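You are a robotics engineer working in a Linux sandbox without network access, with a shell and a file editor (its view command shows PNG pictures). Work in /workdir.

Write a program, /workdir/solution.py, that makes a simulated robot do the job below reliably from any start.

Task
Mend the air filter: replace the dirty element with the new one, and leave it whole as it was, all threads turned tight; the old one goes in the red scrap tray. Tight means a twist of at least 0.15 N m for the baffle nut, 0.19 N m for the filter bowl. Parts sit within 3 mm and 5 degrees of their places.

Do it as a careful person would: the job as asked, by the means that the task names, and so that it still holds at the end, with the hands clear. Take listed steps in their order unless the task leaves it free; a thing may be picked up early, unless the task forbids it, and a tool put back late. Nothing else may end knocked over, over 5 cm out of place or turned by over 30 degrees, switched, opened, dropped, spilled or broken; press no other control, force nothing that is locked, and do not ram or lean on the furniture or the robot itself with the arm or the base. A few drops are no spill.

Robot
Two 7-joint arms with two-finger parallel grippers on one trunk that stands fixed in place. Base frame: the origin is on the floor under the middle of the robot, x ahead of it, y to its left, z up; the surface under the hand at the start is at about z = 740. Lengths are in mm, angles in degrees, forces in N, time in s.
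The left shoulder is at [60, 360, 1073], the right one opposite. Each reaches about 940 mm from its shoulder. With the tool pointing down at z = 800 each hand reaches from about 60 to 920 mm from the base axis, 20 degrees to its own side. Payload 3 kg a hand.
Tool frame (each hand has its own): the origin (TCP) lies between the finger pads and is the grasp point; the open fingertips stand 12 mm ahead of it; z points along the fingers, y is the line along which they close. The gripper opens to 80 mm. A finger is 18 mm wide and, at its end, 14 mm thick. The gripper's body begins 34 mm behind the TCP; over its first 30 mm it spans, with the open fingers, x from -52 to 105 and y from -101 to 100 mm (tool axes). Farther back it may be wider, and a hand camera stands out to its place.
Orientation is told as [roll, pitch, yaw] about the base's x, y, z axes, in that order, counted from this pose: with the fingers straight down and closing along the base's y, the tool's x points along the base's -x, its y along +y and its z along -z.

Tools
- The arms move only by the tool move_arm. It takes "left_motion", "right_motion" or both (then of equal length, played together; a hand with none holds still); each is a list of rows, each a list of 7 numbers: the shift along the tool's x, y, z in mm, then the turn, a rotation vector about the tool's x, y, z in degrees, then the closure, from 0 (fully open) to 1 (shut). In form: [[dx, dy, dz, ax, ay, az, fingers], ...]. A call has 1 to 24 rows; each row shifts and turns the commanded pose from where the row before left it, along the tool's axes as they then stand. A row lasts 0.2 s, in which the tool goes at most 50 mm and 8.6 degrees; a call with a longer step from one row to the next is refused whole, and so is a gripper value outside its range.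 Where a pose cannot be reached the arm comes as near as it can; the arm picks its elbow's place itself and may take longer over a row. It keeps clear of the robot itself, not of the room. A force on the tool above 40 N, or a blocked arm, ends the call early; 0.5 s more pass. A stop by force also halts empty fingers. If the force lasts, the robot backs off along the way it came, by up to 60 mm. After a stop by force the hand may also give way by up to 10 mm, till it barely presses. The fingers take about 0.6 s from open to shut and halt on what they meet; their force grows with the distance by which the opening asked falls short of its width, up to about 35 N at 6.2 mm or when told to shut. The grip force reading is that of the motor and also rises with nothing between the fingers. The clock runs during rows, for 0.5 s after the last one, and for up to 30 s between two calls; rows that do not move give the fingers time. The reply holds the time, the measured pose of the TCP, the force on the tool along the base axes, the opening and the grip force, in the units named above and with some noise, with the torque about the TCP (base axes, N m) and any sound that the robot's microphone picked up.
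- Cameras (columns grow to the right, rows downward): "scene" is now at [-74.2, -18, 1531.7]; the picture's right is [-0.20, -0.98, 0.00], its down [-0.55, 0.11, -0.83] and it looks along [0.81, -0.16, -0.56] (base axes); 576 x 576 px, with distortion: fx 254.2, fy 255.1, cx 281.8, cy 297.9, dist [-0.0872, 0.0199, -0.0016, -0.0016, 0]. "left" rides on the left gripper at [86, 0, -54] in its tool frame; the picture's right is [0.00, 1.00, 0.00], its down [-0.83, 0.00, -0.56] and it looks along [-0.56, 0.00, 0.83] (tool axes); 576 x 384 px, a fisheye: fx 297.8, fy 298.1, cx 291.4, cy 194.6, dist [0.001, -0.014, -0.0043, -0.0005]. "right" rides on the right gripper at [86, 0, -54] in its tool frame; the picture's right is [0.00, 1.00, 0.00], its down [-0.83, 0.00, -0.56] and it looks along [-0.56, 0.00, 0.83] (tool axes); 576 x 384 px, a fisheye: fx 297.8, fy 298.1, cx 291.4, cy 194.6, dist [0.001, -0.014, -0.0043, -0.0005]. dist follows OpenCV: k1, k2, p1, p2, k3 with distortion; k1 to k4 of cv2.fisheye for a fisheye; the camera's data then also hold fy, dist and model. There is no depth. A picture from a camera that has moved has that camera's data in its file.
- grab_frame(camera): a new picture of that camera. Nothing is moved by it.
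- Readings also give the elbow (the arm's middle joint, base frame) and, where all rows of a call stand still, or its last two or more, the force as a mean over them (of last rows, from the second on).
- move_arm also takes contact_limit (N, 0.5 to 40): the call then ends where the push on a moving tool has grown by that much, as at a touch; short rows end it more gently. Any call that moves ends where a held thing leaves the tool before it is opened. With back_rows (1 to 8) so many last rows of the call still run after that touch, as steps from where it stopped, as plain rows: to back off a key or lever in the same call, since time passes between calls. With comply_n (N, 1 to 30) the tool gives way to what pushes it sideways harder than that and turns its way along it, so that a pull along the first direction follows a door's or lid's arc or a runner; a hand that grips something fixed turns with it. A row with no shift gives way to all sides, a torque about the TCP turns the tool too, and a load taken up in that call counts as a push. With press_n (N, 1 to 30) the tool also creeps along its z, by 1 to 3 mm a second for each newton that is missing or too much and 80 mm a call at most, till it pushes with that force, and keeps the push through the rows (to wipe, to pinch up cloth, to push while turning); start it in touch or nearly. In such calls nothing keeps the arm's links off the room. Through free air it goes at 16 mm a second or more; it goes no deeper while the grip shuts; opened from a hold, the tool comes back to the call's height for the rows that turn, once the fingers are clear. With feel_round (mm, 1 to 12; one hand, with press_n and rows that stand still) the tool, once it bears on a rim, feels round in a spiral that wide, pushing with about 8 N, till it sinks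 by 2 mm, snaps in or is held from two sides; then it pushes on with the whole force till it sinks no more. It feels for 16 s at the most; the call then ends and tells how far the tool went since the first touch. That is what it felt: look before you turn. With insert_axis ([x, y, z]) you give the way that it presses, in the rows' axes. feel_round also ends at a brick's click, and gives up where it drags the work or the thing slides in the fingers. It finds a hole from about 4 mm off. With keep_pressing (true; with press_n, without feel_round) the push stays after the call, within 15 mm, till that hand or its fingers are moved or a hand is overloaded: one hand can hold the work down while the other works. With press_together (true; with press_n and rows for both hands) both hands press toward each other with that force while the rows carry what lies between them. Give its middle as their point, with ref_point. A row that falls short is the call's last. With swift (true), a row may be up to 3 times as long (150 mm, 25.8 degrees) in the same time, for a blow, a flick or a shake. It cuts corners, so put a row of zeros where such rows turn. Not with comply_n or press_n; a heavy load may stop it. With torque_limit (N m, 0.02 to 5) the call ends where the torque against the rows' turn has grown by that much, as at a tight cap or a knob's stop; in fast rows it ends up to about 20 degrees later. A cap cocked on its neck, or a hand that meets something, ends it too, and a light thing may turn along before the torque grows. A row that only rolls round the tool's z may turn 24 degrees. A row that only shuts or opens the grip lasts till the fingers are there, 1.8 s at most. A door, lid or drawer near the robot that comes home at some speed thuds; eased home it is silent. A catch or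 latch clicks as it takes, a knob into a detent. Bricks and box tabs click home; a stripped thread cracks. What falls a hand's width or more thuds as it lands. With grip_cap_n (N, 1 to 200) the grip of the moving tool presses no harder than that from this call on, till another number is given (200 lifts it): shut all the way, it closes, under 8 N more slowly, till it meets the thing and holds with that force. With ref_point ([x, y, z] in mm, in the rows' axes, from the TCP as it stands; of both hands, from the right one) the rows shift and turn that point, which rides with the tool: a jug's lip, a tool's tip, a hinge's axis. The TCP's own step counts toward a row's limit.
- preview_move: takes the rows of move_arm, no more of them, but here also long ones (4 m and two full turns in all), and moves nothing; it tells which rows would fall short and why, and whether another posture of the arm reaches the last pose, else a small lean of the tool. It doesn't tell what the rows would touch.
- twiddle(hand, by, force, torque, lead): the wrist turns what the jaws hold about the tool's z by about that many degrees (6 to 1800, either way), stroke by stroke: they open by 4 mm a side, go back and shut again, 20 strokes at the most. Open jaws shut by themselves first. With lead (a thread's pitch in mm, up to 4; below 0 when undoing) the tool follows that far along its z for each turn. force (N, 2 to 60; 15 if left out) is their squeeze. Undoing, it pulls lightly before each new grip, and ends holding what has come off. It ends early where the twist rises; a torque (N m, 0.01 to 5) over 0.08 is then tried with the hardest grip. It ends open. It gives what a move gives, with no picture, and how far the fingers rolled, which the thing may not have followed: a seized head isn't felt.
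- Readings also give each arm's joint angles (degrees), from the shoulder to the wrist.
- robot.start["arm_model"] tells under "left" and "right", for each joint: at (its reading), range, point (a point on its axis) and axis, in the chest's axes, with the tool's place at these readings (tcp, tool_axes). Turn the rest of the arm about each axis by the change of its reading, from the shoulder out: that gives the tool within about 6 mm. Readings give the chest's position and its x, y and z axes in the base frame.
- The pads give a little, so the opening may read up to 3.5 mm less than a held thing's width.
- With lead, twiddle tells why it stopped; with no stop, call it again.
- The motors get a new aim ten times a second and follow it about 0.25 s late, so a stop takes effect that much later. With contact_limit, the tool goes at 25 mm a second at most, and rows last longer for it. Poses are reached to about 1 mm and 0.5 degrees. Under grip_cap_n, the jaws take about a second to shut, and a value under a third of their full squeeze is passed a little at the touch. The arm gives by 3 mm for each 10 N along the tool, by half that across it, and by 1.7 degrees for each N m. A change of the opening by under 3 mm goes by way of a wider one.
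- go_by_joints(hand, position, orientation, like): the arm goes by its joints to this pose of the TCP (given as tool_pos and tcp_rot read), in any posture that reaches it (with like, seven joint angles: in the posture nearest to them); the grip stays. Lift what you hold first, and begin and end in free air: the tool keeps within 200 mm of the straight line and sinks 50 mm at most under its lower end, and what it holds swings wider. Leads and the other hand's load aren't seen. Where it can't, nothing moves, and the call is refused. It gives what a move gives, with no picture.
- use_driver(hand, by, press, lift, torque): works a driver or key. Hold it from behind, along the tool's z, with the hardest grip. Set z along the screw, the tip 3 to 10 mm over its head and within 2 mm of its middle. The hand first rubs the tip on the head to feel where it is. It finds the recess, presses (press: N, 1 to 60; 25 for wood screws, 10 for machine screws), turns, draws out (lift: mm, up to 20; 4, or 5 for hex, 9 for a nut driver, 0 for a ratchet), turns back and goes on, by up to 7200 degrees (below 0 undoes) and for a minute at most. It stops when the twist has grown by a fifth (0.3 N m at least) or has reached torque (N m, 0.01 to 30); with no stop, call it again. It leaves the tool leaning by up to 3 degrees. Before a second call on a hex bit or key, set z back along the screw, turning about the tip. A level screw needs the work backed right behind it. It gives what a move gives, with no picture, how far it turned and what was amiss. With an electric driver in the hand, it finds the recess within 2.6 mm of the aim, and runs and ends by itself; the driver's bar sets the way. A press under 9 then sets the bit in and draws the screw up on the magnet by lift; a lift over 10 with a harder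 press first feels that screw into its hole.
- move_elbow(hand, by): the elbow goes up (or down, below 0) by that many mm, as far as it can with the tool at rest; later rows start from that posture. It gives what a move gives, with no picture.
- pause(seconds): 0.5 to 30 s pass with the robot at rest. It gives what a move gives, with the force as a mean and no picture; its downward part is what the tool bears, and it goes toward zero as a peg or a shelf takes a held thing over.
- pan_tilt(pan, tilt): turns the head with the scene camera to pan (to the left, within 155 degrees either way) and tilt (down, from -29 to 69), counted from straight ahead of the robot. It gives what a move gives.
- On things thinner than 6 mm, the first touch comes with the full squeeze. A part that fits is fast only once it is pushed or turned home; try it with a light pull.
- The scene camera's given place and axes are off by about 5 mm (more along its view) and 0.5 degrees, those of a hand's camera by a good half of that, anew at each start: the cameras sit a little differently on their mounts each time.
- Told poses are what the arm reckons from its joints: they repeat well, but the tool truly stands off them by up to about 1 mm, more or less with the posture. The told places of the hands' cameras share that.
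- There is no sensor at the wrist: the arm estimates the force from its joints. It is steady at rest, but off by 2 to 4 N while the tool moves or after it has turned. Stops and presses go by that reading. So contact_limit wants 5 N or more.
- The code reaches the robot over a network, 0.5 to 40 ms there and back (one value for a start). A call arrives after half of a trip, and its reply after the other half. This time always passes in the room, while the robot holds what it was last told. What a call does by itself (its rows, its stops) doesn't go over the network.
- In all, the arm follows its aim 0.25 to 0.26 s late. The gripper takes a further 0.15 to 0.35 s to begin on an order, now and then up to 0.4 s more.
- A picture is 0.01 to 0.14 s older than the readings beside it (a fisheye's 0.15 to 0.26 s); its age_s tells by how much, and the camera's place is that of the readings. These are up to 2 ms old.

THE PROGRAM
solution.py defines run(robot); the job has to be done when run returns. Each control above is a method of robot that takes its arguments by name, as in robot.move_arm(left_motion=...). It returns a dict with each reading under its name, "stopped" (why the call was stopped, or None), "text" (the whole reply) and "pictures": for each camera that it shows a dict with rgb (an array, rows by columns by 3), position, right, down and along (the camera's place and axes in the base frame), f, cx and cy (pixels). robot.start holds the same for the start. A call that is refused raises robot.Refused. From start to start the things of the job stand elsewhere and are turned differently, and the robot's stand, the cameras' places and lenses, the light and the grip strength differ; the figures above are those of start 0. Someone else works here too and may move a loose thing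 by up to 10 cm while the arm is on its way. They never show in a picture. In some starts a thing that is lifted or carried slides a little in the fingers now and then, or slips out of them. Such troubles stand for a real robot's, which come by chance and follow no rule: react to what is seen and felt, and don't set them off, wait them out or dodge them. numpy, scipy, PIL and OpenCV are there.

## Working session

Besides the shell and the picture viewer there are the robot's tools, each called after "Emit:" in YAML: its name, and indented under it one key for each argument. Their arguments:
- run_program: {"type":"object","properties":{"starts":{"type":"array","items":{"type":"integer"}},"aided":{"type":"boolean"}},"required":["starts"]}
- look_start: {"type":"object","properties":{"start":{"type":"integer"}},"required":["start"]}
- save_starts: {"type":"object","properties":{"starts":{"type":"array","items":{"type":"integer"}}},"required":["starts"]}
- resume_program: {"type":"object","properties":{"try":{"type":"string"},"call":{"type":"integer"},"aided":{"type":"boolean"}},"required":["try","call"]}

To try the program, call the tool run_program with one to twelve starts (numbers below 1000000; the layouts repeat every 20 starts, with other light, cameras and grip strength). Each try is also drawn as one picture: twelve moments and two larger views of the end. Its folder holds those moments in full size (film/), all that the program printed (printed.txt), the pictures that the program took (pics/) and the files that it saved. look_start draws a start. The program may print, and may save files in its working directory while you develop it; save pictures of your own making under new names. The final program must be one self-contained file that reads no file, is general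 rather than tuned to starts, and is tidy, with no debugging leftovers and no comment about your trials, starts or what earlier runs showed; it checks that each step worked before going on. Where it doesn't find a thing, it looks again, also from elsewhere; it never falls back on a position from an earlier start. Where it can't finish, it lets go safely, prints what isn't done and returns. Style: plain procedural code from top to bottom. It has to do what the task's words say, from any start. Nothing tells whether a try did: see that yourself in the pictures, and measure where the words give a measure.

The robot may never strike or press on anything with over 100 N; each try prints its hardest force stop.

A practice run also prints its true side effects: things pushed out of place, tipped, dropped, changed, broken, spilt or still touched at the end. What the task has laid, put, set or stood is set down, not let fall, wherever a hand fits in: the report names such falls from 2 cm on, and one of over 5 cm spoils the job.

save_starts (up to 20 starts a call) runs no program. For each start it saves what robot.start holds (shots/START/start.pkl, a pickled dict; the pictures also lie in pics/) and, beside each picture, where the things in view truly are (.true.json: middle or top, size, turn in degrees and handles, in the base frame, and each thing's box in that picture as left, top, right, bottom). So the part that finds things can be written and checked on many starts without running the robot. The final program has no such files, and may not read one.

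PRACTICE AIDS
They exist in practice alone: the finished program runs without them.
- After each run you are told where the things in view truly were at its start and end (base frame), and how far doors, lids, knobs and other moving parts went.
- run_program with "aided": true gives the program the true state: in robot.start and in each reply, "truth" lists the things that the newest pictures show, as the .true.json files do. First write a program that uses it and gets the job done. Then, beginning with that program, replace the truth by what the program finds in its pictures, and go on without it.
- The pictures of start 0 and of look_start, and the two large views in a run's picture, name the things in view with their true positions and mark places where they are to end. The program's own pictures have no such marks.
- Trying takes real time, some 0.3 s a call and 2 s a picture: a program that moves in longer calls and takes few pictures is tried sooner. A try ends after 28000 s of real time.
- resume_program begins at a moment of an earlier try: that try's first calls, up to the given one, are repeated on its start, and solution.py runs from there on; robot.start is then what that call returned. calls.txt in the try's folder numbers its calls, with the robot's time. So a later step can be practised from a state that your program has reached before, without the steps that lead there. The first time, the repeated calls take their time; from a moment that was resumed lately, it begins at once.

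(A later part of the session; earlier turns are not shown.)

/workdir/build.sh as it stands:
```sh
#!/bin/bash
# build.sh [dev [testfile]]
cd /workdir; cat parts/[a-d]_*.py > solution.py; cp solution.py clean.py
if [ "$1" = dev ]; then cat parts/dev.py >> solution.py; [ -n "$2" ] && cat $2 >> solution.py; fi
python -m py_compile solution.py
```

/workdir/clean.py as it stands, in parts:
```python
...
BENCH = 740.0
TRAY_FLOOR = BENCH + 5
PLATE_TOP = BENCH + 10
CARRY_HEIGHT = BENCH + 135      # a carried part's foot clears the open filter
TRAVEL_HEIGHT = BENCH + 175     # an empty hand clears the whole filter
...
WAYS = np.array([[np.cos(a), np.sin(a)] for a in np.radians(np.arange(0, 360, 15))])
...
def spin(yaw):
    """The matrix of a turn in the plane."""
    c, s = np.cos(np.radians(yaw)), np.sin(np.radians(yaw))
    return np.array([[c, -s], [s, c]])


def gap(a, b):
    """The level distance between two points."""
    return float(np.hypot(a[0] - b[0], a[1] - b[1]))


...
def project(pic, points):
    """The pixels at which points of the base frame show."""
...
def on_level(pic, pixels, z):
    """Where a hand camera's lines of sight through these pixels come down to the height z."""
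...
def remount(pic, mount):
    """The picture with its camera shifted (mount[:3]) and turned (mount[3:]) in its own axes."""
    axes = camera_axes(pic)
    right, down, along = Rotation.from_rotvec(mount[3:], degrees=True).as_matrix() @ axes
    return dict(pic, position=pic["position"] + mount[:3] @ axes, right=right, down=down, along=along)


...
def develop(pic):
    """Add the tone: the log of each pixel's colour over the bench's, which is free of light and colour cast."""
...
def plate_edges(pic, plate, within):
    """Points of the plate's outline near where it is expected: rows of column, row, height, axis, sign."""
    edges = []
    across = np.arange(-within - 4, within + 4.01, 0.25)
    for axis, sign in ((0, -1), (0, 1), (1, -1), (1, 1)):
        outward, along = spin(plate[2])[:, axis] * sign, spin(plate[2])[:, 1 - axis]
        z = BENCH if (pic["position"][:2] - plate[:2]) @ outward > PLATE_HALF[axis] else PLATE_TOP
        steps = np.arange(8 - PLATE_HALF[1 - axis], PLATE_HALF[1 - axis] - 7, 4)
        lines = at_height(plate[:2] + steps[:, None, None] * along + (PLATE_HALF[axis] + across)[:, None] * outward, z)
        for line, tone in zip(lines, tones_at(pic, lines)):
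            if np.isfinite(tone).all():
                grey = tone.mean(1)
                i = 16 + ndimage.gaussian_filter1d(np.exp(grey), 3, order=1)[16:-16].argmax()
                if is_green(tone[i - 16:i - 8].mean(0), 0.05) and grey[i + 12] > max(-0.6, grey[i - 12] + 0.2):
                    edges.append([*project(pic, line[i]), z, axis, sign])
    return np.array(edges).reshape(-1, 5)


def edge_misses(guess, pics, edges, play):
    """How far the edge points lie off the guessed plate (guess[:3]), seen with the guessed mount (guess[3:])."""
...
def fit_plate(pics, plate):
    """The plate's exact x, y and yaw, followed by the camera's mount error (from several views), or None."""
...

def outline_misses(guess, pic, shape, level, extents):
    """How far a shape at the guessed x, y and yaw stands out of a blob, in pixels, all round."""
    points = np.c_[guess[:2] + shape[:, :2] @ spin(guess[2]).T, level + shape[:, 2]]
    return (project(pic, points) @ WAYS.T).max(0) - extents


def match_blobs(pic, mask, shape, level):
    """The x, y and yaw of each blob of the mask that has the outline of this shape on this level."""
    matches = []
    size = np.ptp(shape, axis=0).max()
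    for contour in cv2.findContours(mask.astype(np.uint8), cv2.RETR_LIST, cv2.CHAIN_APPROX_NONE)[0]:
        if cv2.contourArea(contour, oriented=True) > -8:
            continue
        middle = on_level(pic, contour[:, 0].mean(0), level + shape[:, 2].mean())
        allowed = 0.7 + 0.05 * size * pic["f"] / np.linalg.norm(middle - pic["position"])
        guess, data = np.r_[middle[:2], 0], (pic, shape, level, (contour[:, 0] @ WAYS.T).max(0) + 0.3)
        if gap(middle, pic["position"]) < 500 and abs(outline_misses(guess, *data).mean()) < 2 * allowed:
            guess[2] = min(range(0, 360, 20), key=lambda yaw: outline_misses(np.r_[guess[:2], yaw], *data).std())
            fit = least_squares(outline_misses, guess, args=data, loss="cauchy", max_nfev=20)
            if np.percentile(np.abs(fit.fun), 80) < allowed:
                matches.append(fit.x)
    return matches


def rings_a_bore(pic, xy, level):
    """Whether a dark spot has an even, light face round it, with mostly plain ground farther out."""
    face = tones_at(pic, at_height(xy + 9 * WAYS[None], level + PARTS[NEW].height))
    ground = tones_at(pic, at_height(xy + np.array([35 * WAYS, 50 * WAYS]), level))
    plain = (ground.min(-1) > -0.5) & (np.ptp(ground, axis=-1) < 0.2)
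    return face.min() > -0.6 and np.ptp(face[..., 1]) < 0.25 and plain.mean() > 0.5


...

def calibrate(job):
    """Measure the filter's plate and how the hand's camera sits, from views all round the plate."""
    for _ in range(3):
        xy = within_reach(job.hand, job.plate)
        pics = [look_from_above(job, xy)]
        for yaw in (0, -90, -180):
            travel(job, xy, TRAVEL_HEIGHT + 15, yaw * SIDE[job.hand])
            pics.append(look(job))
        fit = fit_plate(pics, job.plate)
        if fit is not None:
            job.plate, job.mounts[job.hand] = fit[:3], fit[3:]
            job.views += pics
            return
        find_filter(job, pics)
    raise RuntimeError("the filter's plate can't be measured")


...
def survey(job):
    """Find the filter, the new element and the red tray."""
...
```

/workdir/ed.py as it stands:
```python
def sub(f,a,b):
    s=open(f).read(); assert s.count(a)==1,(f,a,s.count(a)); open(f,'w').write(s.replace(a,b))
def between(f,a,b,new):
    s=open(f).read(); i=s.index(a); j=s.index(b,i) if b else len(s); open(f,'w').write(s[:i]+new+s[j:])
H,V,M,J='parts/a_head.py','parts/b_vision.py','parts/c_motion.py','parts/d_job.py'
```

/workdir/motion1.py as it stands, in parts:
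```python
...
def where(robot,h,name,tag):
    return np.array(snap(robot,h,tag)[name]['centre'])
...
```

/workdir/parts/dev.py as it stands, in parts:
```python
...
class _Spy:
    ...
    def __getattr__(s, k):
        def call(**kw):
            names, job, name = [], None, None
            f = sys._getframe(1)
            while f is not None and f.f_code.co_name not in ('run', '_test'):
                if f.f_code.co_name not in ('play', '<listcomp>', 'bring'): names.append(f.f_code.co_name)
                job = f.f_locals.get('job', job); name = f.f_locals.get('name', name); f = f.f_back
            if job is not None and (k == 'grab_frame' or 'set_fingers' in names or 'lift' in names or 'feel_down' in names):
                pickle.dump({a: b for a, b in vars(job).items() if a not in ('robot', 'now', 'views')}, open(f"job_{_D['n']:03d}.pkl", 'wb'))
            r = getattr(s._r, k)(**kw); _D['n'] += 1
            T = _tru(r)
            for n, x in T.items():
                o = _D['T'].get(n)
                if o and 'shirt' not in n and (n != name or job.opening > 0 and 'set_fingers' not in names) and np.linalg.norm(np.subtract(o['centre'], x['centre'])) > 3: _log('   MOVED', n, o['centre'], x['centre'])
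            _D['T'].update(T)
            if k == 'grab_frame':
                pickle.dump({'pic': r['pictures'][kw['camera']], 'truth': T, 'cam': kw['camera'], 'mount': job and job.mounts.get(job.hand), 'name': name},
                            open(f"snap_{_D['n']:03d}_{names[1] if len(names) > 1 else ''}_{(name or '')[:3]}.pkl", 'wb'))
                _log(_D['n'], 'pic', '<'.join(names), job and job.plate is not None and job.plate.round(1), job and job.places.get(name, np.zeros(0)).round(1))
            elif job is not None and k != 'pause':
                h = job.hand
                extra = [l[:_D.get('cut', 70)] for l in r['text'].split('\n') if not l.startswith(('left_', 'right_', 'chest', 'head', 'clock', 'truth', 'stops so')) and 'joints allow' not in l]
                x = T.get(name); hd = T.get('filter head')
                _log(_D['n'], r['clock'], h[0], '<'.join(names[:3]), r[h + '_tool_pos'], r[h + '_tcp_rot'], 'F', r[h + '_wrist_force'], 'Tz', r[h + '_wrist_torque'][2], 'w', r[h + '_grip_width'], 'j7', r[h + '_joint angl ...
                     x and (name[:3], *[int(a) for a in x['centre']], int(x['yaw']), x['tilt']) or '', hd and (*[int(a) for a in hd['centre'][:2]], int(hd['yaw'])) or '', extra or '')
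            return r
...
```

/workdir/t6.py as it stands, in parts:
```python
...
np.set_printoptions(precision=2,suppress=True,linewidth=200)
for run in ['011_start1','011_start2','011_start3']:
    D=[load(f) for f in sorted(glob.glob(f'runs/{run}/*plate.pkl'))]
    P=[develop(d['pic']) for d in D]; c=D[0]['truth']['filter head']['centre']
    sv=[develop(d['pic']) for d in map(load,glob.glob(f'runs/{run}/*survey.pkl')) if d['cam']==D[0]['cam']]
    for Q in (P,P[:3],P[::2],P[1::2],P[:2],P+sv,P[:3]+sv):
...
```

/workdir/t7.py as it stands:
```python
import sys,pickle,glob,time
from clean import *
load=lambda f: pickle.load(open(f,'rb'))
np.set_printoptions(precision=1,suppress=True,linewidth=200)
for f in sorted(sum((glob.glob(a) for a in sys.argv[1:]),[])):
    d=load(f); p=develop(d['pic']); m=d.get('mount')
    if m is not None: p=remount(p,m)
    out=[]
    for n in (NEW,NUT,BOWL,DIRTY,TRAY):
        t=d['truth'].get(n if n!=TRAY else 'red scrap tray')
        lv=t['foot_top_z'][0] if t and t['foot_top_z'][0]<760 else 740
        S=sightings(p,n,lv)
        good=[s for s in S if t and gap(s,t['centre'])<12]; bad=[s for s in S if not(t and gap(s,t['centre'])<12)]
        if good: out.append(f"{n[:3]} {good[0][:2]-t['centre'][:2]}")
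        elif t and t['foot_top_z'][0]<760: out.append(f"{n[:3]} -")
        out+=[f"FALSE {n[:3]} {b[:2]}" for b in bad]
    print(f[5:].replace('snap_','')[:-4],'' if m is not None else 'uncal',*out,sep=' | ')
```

View /workdir/pics/new.png

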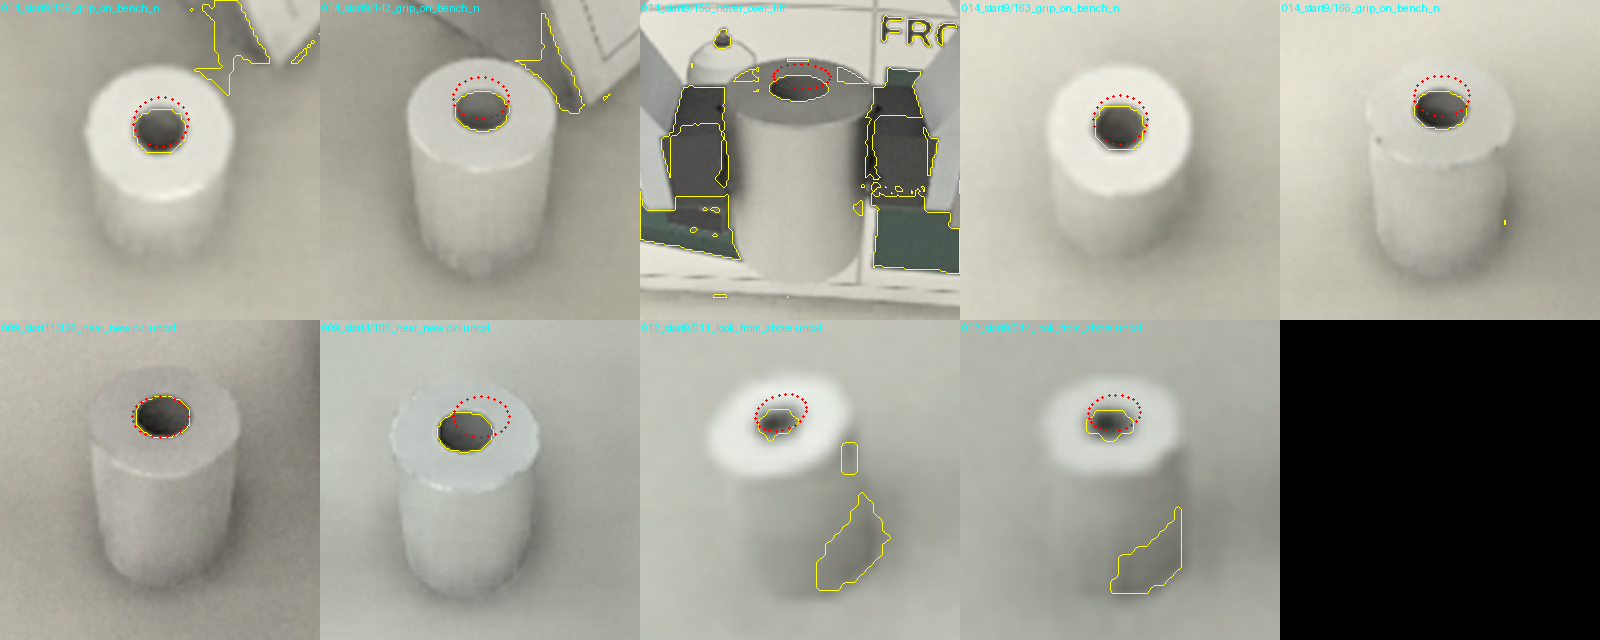

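View /workdir/pics/nut.png

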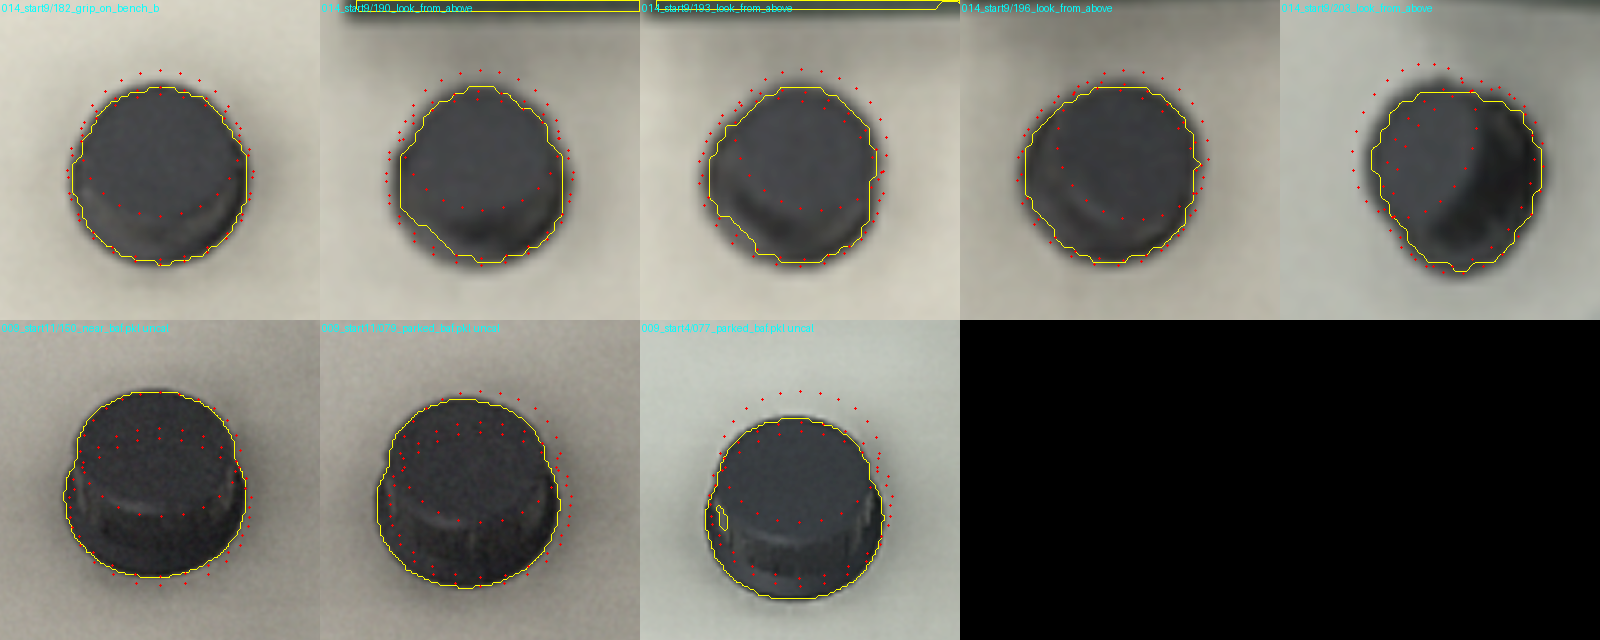

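```bash
cd /workdir && cat > t8.py <<'EOF'
import sys,pickle,glob,time
from clean import *
load=lambda f: pickle.load(open(f,'rb'))
np.set_printoptions(precision=2,suppress=True,linewidth=200)
sets=[]
for run in ['011_start1','011_start2','011_start3']:
    D=[load(f) for f in sorted(glob.glob(f'runs/{run}/*plate.pkl'))]
    D+=[d for d in map(load,glob.glob(f'runs/{run}/*survey.pkl')) if d['cam']==D[0]['cam']]; sets.append(D)
for run in sys.argv[1:]:
    F=sorted(glob.glob(f'runs/{run}/snap*'))
    for i,f in enumerate(F):
        if 'calibrate' in f and 'calibrate' not in F[i-1]: sets.append([load(g) for g in F[i-1:i+3]])
for D in sets:
    P=[develop(d['pic']) for d in D]; c=D[0]['truth']['filter head']['centre']
    x=fit_plate(P,[*c[:2],0]); E=[plate_edges(remount(p,x[3:]),x[:3],4) for p in P]
    play=np.array([4,4,5,.4,.4,.4])
    def f(y,bias):
        EE=[np.c_[e[:,:2],e[:,2]+np.where(e[:,2]>745,y[9],0),e[:,3:]] for e in E]
        r=edge_misses(y[:9],P,EE,play); r[6:]-=y[10]*bias; return np.r_[r,y[10]*0.01]
    print(x-[*c[:2],0,0,0,0,0,0,0])
    for bias in (0,1):
        r=least_squares(f,np.r_[x,0,0],args=(bias,),loss='soft_l1',f_scale=.3); print('    ',r.x[3:],round(r.cost,2))
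EOF
python t8.py 014_start9
```

```text
[ 0.28  0.03 -0.03  0.07 -0.21  6.1   0.26  0.04  0.17]
     [ 0.31 -1.87  7.77  0.37  0.1   0.19 -2.05  0.  ] 12.09
     [ 0.61 -1.76  7.94  0.39  0.17  0.19 -1.34 -0.21] 12.03
[-0.45  0.26  0.06  0.43 -3.22  0.45 -0.21 -0.15  0.06]
     [ 0.59 -4.35  1.92 -0.17 -0.11  0.11 -1.74  0.  ] 15.19
     [ 0.55 -4.37  1.9  -0.17 -0.12  0.11 -1.83  0.03] 15.19
[-0.02  0.11  0.01  2.71 -0.87  2.85 -0.04 -0.37 -0.31]
     [ 3.05 -3.49  4.83  0.23 -0.28 -0.34 -2.46  0.  ] 16.01
     [ 3.98 -3.12  5.5   0.3  -0.06 -0.36 -0.18 -0.69] 15.42
[-0.07  0.23 -0.08  0.34 -2.03  0.49  0.31  0.24  0.13]
     [ 0.33 -3.58  4.29  0.21  0.25  0.1  -3.87  0.  ] 11.03
     [ 0.34 -3.74  3.8   0.24  0.25  0.09 -4.26  0.2 ] 10.9
[-0.06  0.3   0.17  0.66 -3.62 -2.87  0.34 -0.2  -0.1 ]
     [ 0.63 -5.24  1.4   0.2  -0.2  -0.07 -4.24  0.  ] 7.63
     [ 0.67 -4.82  2.62  0.11 -0.2  -0.06 -3.29 -0.51] 6.48
```

```bash
cd /workdir && cat > t9.py <<'EOF'
import sys,pickle,glob,time
from clean import *
from PIL import Image
load=lambda f: pickle.load(open(f,'rb'))
out=[]
for f in ['runs/009_start11/snap_079_parked_baf.pkl','runs/009_start11/snap_156_grip_baf.pkl','runs/009_start11/snap_134_grip_new.pkl','runs/014_start9/snap_185_grip_on_bench_baf.pkl']:
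    d=load(f); p=develop(d['pic']); c=d['truth']['filter head']['centre']
    z,y=np.mgrid[770:730:-0.125,-90:90:0.125]
    uv=project(p,np.stack([np.full(z.shape,c[0]-55),c[1]-y,z],-1)).astype(np.float32)
    im=cv2.remap(p['rgb'],uv[...,0],uv[...,1],cv2.INTER_CUBIC); im=(255*np.clip(im/170.,0,1)**0.8).astype(np.uint8)
    for zz in (740,750,760): im[int((770-zz)*8),::8]=(255,0,0)
    out.append(im)
Image.fromarray(np.vstack(out)).save('pics/a.png')
EOF
python t9.py
```

```text
(no output)
```

View /workdir/pics/a.png

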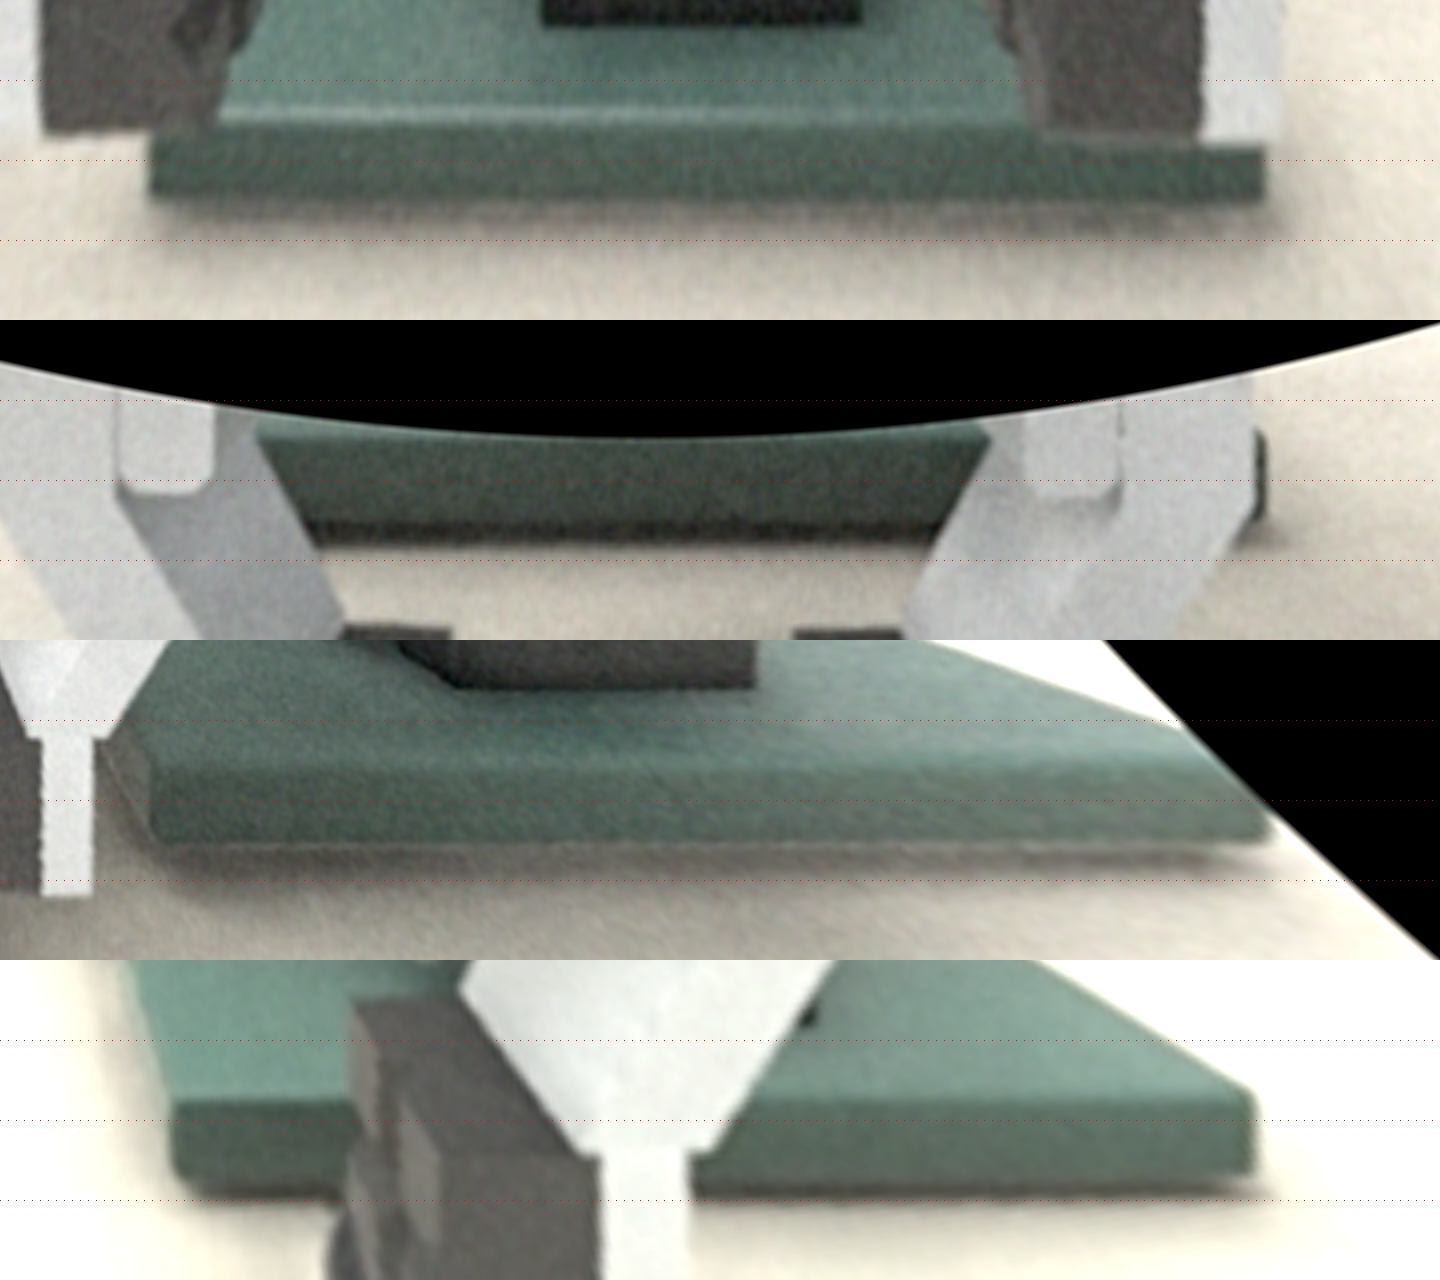

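```bash
cd /workdir && python - <<'EOF'
from ed import *
sub(H,'PLATE_TOP = BENCH + 10\n','PLATE_UNDERSIDE = BENCH + 3\nPLATE_TOP = BENCH + 13\n')
sub(V,'z = BENCH if (pic','z = PLATE_UNDERSIDE if (pic')
between(V,'def outline_misses','def rings_a_bore','''def outline_misses(guess, pic, shape, level, extents):
    """How far a shape at the guessed x, y and yaw stands out of a blob all round, less the blur, in pixels."""
    points = np.c_[guess[:2] + shape[:, :2] @ spin(guess[2]).T, level + shape[:, 2]]
    misses = (project(pic, points) @ WAYS.T).max(0) - extents
    return misses - np.clip(np.median(misses), -0.5, 1.5)


def match_blobs(pic, mask, shape, level):
    """The x, y and yaw of each blob of the mask that has the outline of this shape on this level."""
    matches = []
    size = np.ptp(shape, axis=0).max()
    for contour in cv2.findContours(mask.astype(np.uint8), cv2.RETR_LIST, cv2.CHAIN_APPROX_NONE)[0]:
        if cv2.contourArea(contour, oriented=True) > -5:
            continue
        middle = on_level(pic, contour[:, 0].mean(0), level + shape[:, 2].mean())
        allowed = 0.7 + 0.03 * size * pic["f"] / np.linalg.norm(middle - pic["position"])
        guess, data = np.r_[middle[:2], 0], (pic, shape, level, (contour[:, 0] @ WAYS.T).max(0))
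        if gap(middle, pic["position"]) < 500 and abs(outline_misses(guess, *data).mean()) < 3 * allowed:
            guess[2] = min(range(0, 360, 20), key=lambda yaw: outline_misses(np.r_[guess[:2], yaw], *data).std())
            fit = least_squares(outline_misses, guess, args=data, loss="soft_l1", max_nfev=30)
            if np.percentile(np.abs(fit.fun), 80) < allowed:
                matches.append(fit.x)
    return matches


''')
EOF
./build.sh dev
cat > snaps.py <<'EOF'
import pickle,glob,os,functools
from clean import *
np.set_printoptions(precision=1,suppress=True,linewidth=200)
load=lambda f: pickle.load(open(f,'rb'))
@functools.cache
def mounts(run):
    F=sorted(glob.glob(f'{run}/snap*')); M={}
    for i,f in enumerate(F):
        if 'calibrate' in f and 'calibrate' not in F[i-1]:
            D=[load(g) for g in F[i-1:i+3]]; c=D[1]['truth']['filter head']['centre']
            M[D[0]['cam']]=fit_plate([develop(d['pic']) for d in D],[*c[:2],0])[3:]
    return M
def snap(f):
    d=load(f); p=develop(d['pic']); m=mounts(os.path.dirname(f)).get(d['cam'],d.get('mount'))
    return d,(p if m is None else remount(p,m)),m
EOF
python - <<'EOF'
import re
for f in ('t7.py','crop.py'):
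    s=open('/workdir/'+f).read()
    s=s.replace('from clean import *','from snaps import *')
    s=re.sub(r"    d=(pickle.)?load\(.*\n    if m is not None.*\n","    d,p,m=snap(f)\n",s)
    s=s.replace("elif t and t['foot_top_z'][0]<760:","elif t and t['foot_top_z'][0]<760 and gap(t['centre'],p['position'])<260 and min(t['box'])>0 and t['box'][2]<576 and t['box'][3]<384:")
    open('/workdir/'+f,'w').write(s)
EOF
python t8.py 014_start9 | grep -v "^ "; python t7.py 'runs/014_start9/snap*'
```

```text
[ 0.28  0.02 -0.06 -0.01  1.22  3.57  0.31  0.04  0.13]
[-0.45  0.26  0.05  0.35 -1.6  -2.01 -0.2  -0.15  0.05]
[-0.01  0.11 -0.01  2.68  0.66  0.37 -0.01 -0.37 -0.33]
[-0.06  0.22 -0.06  0.38 -0.28 -1.94  0.3   0.24  0.14]
[-0.07  0.31  0.17  0.68 -1.97 -5.38  0.34 -0.2  -0.1 ]
014_start9/004_look_from_above_new |  | new [0.2 0.2] | FALSE new [801.5  62. ]
014_start9/007_look_from_above_new |  | new [0. 0.] | FALSE new [801.7  42.7]
014_start9/011_look_from_above_red |  | red [-1.2  0.2]
014_start9/014_look_from_above_red |  | red [-0.7 -0.1]
014_start9/017_look_from_above_fil |  | new [0.8 0.8] | FALSE new [586.  146.6] | FALSE fil [ 776.3 -209.5] | red [-0.5 -0.3]
014_start9/020_calibrate_fil |  | new [0.3 0.2] | FALSE new [583.3 137.2] | red [-0.7 -0.5]Traceback (most recent call last):
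  File "/workdir/t7.py", line 14, in <module>
    elif t and t['foot_top_z'][0]<760 and gap(t['centre'],p['position'])<260 and min(t['box'])>0 and t['box'][2]<576 and t['box'][3]<384: out.append(f"{n[:3]} -")
                                                                                     ~^^^^^^^
KeyError: 'box'
```

```bash
cd /workdir && wc -l parts/*.py && cat parts/a_head.py parts/b_vision.py
```

```text
   55 parts/a_head.py
  213 parts/b_vision.py
  120 parts/c_motion.py
  365 parts/d_job.py
   44 parts/dev.py
   18 parts/test.py
  815 total
"""Replace the air filter's element.

The bowl and the baffle nut are unscrewed and stood on the bench, the dirty
element goes into the red tray, the new one onto the stud, and nut and bowl are
screwed tight again. Lengths are in mm, angles in degrees. A part's place is
the middle of its foot, in the base frame.
"""
from types import SimpleNamespace

import cv2
import numpy as np
from scipy import ndimage
from scipy.optimize import least_squares
from scipy.spatial.transform import Rotation

BENCH = 740.0
TRAY_FLOOR = BENCH + 5
PLATE_UNDERSIDE = BENCH + 3
PLATE_TOP = BENCH + 13
CARRY_HEIGHT = BENCH + 135      # a carried part's foot clears the open filter
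TRAVEL_HEIGHT = BENCH + 175     # an empty hand clears the whole filter
LOOK_HEIGHT = BENCH + 290       # an empty hand clears the leaflet
PLATE_HALF = np.array([55.0, 70.0])
TRAY_HALF = np.array([55.0, 65.0])
TRAY_HEIGHT = 25.0
LEAFLET_BEHIND = 150            # the leaflet stands about so far behind the filter
LEAFLET_HALF = 240

SIDE = {"left": 1, "right": -1}
REACH = 765.0                   # from the shoulder, level, with the tool down
WRIST_MIDDLE = -45.0            # the middle of the last joint's range
STROKE = 300.0                  # how far the wrist rolls in one go

# The hand as boxes: the middle's offset ahead, half length, half width, underside's height over the TCP.
HAND_BOXES = [(0, 12, 48, -12), (0, 35, 101, 34), (-60, 45, 35, 34)]

BOWL, NUT, DIRTY, NEW, TRAY = "filter bowl", "baffle nut", "dirty element", "new element", "red tray"

# grip: the TCP's height over the foot; seat: the foot's height in the filter;
# rings: (radius, height) of the circles that bound the part's telling colour.
PARTS = {
    BOWL: SimpleNamespace(width=48, height=93, grip=64, seat=BENCH + 52, rings=[(26, 0), (26, 12)],
                          pitch=2, turns=2, tight=0.19, squeeze=17),
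    NUT: SimpleNamespace(width=26, height=16, grip=16.5, seat=BENCH + 103, rings=[(16, 0), (16, 3), (13, 16)],
                         pitch=1, turns=6, tight=0.15, squeeze=200),
    DIRTY: SimpleNamespace(width=26, height=36, grip=28, seat=BENCH + 67, rings=[(13, 0), (13, 36)],
                           pitch=0, turns=0),
    NEW: SimpleNamespace(width=26, height=36, grip=28, seat=BENCH + 67, rings=[(4.8, 36)],
                         pitch=0, turns=0),
}

WAYS = np.array([[np.cos(a), np.sin(a)] for a in np.radians(np.arange(0, 360, 15))])
CORNERS = np.array([[-1, -1], [-1, 1], [1, 1], [1, -1]])


# ---------------------------------------------------------------- pictures

def spin(yaw):
    """The matrix of a turn in the plane."""
    c, s = np.cos(np.radians(yaw)), np.sin(np.radians(yaw))
    return np.array([[c, -s], [s, c]])


def gap(a, b):
    """The level distance between two points."""
    return float(np.hypot(a[0] - b[0], a[1] - b[1]))


def at_height(xy, z):
    return np.concatenate([xy, np.full(xy.shape[:-1] + (1,), float(z))], -1)


def grid(x0, x1, y0, y1, step):
    return np.stack(np.mgrid[x0:x1:step, y0:y1:step], -1).astype(float)


def camera_axes(pic):
    return np.array([pic["right"], pic["down"], pic["along"]])


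def project(pic, points):
    """The pixels at which points of the base frame show."""
    x, y, z = np.moveaxis((points - pic["position"]) @ camera_axes(pic).T, -1, 0)
    k = pic["dist"]
    if pic["model"] == "fisheye":
        r = np.hypot(x, y) + 1e-9
        t = np.minimum(np.arctan2(r, z), 1.4)
        scale = t * np.polyval([*k[::-1], 1], t * t) / r
    else:
        z = np.maximum(z, 1.0)
        scale = np.polyval([k[4], k[1], k[0], 1], np.minimum((x * x + y * y) / z ** 2, 4)) / z
    return np.stack([pic["f"] * x * scale + pic["cx"], pic["fy"] * y * scale + pic["cy"]], -1)


def on_level(pic, pixels, z):
    """Where a hand camera's lines of sight through these pixels come down to the height z."""
    xy = (pixels - [pic["cx"], pic["cy"]]) / [pic["f"], pic["fy"]]
    t = r = np.linalg.norm(xy, axis=-1, keepdims=True) + 1e-9
    for _ in range(8):
        t = r / np.polyval([*pic["dist"][::-1], 1], t * t)
    rays = np.concatenate([xy / r * np.sin(t), np.cos(t)], -1) @ camera_axes(pic)
    return pic["position"] + rays * ((z - pic["position"][2]) / np.minimum(rays[..., 2], -0.01))[..., None]


def remount(pic, mount):
    """The picture with its camera shifted (mount[:3]) and turned (mount[3:]) in its own axes."""
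    axes = camera_axes(pic)
    right, down, along = Rotation.from_rotvec(mount[3:], degrees=True).as_matrix() @ axes
    return dict(pic, position=pic["position"] + mount[:3] @ axes, right=right, down=down, along=along)


def tones_at(pic, points):
    """The picture's tones at a table of points; NaN where they are out of view."""
    pixels = project(pic, points).astype(np.float32)
    return cv2.remap(pic["tone"], pixels[..., 0], pixels[..., 1], cv2.INTER_LINEAR, borderValue=(np.nan,) * 3)


def develop(pic):
    """Add the tone: the log of each pixel's colour over the bench's, which is free of light and colour cast."""
    light = np.log(cv2.GaussianBlur(pic["rgb"].astype(np.float32), (0, 0), 0.6) + 4)
    pic = dict(pic, position=np.array(pic["position"], float), tone=light)
    seen = tones_at(pic, at_height(grid(300, 800, -500, 500, 10), BENCH)).reshape(-1, 3)
    seen = seen[np.isfinite(seen[:, 0])]
    seen = seen[np.argsort(seen.sum(1))]
    return dict(pic, tone=light - np.median(seen[int(0.45 * len(seen)):int(0.85 * len(seen))], 0))


def is_green(tone, least):
    r, g, b = np.moveaxis(tone, -1, 0)
    return (g < -0.3) & (g - r > least) & (np.abs(b - g) < 0.15)


def spot_plate(pics):
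    """The rough x, y and yaw of the filter's green plate, or None."""
    points = at_height(grid(300, 950, -450, 450, 4), PLATE_TOP)
    views = [tones_at(pic, points) for pic in pics]
    count = np.maximum(sum(view[..., 1] > -2.5 for view in views), 1)
    green = sum(is_green(view, 0.1) for view in views) / count
    light = sum(view.min(-1) > -0.3 for view in views) / count
    best, plate = 0.25, None
    for yaw in range(-90, 90, 10):
        outside = (np.abs(grid(-120, 121, -120, 121, 4) @ spin(yaw)) - PLATE_HALF).max(-1)
        border, around = (outside > -20) & (outside < 0), (outside > 2) & (outside < 22)
        score = cv2.filter2D(green, -1, border / border.sum()) * cv2.filter2D(light, -1, around / around.sum())
        if score.max() > best:
            best, plate = score.max(), np.array([*points.reshape(-1, 3)[score.argmax(), :2], yaw])
    return plate


def plate_edges(pic, plate, within):
    """Points of the plate's outline near where it is expected: rows of column, row, height, axis, sign."""
    edges = []
    across = np.arange(-within - 4, within + 4.01, 0.25)
    for axis, sign in ((0, -1), (0, 1), (1, -1), (1, 1)):
        outward, along = spin(plate[2])[:, axis] * sign, spin(plate[2])[:, 1 - axis]
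        z = PLATE_UNDERSIDE if (pic["position"][:2] - plate[:2]) @ outward > PLATE_HALF[axis] else PLATE_TOP
        steps = np.arange(8 - PLATE_HALF[1 - axis], PLATE_HALF[1 - axis] - 7, 4)
        lines = at_height(plate[:2] + steps[:, None, None] * along + (PLATE_HALF[axis] + across)[:, None] * outward, z)
        for line, tone in zip(lines, tones_at(pic, lines)):
            if np.isfinite(tone).all():
                grey = tone.mean(1)
                i = 16 + ndimage.gaussian_filter1d(np.exp(grey), 3, order=1)[16:-16].argmax()
                if is_green(tone[i - 16:i - 8].mean(0), 0.05) and grey[i + 12] > max(-0.6, grey[i - 12] + 0.2):
                    edges.append([*project(pic, line[i]), z, axis, sign])
    return np.array(edges).reshape(-1, 5)


def edge_misses(guess, pics, edges, play):
    """How far the edge points lie off the guessed plate (guess[:3]), seen with the guessed mount (guess[3:])."""
    misses = [guess[3:] / play]
    for pic, points in zip(pics, edges):
        seen = on_level(remount(pic, guess[3:]), points[:, :2], points[:, 2])
        local = (seen[:, :2] - guess[:2]) @ spin(guess[2])
        axis = points[:, 3].astype(int)
        misses.append(local[np.arange(len(axis)), axis] * points[:, 4] - PLATE_HALF[axis])
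    return np.concatenate(misses)


def fit_plate(pics, plate):
    """The plate's exact x, y and yaw, followed by the camera's mount error (from several views), or None."""
    guess = np.r_[plate, np.zeros(6)]
    play = np.array([4, 4, 5, 0.4, 0.4, 0.4]) * (1 if len(pics) > 1 else 0.001)
    for within in (14, 4):
        edges = [plate_edges(remount(pic, guess[3:]), guess[:3], within) for pic in pics]
        fit = least_squares(edge_misses, guess, args=(pics, edges, play), loss="soft_l1", f_scale=0.5)
        guess = fit.x
    axes = np.concatenate(edges)[np.abs(fit.fun[6:]) < 1, 3]
    return guess if min(np.sum(axes == 0), np.sum(axes == 1)) >= 15 * len(pics) else None


def colour_mask(pic, name):
    """The pixels with the thing's telling colour; the new element is told by its dark bore."""
    r, g, b = np.moveaxis(pic["tone"], -1, 0)
    if name == BOWL:
        return (b - r > 0.28) & (b - g > 0.15)
    if name == NUT:
        return g < -1.05
    if name == DIRTY:
        return (r - g > 0.15) & (g - b > 0.5 * (r - g))
    if name == TRAY:
        return r - g > 0.35
    return g - cv2.morphologyEx(g, cv2.MORPH_CLOSE, np.ones((31, 31))) < -0.45


def outline_misses(guess, pic, shape, level, extents):
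    """How far a shape at the guessed x, y and yaw stands out of a blob all round, less the blur, in pixels."""
    points = np.c_[guess[:2] + shape[:, :2] @ spin(guess[2]).T, level + shape[:, 2]]
    misses = (project(pic, points) @ WAYS.T).max(0) - extents
    return misses - np.clip(np.median(misses), -0.5, 1.5)


def match_blobs(pic, mask, shape, level):
    """The x, y and yaw of each blob of the mask that has the outline of this shape on this level."""
    matches = []
    size = np.ptp(shape, axis=0).max()
    for contour in cv2.findContours(mask.astype(np.uint8), cv2.RETR_LIST, cv2.CHAIN_APPROX_NONE)[0]:
        if cv2.contourArea(contour, oriented=True) > -5:
            continue
        middle = on_level(pic, contour[:, 0].mean(0), level + shape[:, 2].mean())
        allowed = 0.7 + 0.03 * size * pic["f"] / np.linalg.norm(middle - pic["position"])
        guess, data = np.r_[middle[:2], 0], (pic, shape, level, (contour[:, 0] @ WAYS.T).max(0))
        if gap(middle, pic["position"]) < 500 and abs(outline_misses(guess, *data).mean()) < 3 * allowed:
            guess[2] = min(range(0, 360, 20), key=lambda yaw: outline_misses(np.r_[guess[:2], yaw], *data).std())
            fit = least_squares(outline_misses, guess, args=data, loss="soft_l1", max_nfev=30)
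            if np.percentile(np.abs(fit.fun), 80) < allowed:
                matches.append(fit.x)
    return matches


def rings_a_bore(pic, xy, level):
    """Whether a dark spot has an even, light face round it, with mostly plain ground farther out."""
    face = tones_at(pic, at_height(xy + 9 * WAYS[None], level + PARTS[NEW].height))
    ground = tones_at(pic, at_height(xy + np.array([35 * WAYS, 50 * WAYS]), level))
    plain = (ground.min(-1) > -0.5) & (np.ptp(ground, axis=-1) < 0.2)
    return face.min() > -0.6 and np.ptp(face[..., 1]) < 0.25 and plain.mean() > 0.5


def sightings(pic, name, level):
    """The places on this level where the picture shows something like this thing, upright."""
    if name == TRAY:
        shape = np.concatenate([at_height(CORNERS * TRAY_HALF, z) for z in (0, TRAY_HEIGHT)])
    else:
        shape = np.concatenate([at_height(radius * WAYS, z) for radius, z in PARTS[name].rings])
    return [np.r_[match[:2], level] for match in match_blobs(pic, colour_mask(pic, name), shape, level)
            if name != NEW or rings_a_bore(pic, match[:2], level)]


def can_stand(plate, place):
    """Whether a thing can stand there: not where the leaflet is, and at the plate's height only on the plate."""
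    ahead, aside = place[:2] - plate[:2]
    on_plate = np.all(np.abs((place[:2] - plate[:2]) @ spin(plate[2])) < PLATE_HALF)
    return on_plate == (place[2] == PLATE_TOP) and (ahead < LEAFLET_BEHIND - 30 or abs(aside) > LEAFLET_HALF)


def seen_in_both(first, second, name, plate):
    """The place at which two pictures from different points agree on the thing, or None."""
    pairs = [(gap(a, b), b) for level in (BENCH, TRAY_FLOOR, PLATE_TOP)
             for a in sightings(first, name, level) if can_stand(plate, a) for b in sightings(second, name, level)]
    miss, place = min(pairs, key=lambda pair: pair[0], default=(np.inf, None))
    return place if miss < 3 else None


def is_bare(pic, xy):
    """Whether the picture shows nothing but bench round this point."""
    tone = tones_at(pic, at_height(xy + grid(-45, 46, -45, 46, 3), BENCH))
    return bool(np.abs(tone).max() < 0.35 and np.ptp(tone.mean(-1)) < 0.25)
```

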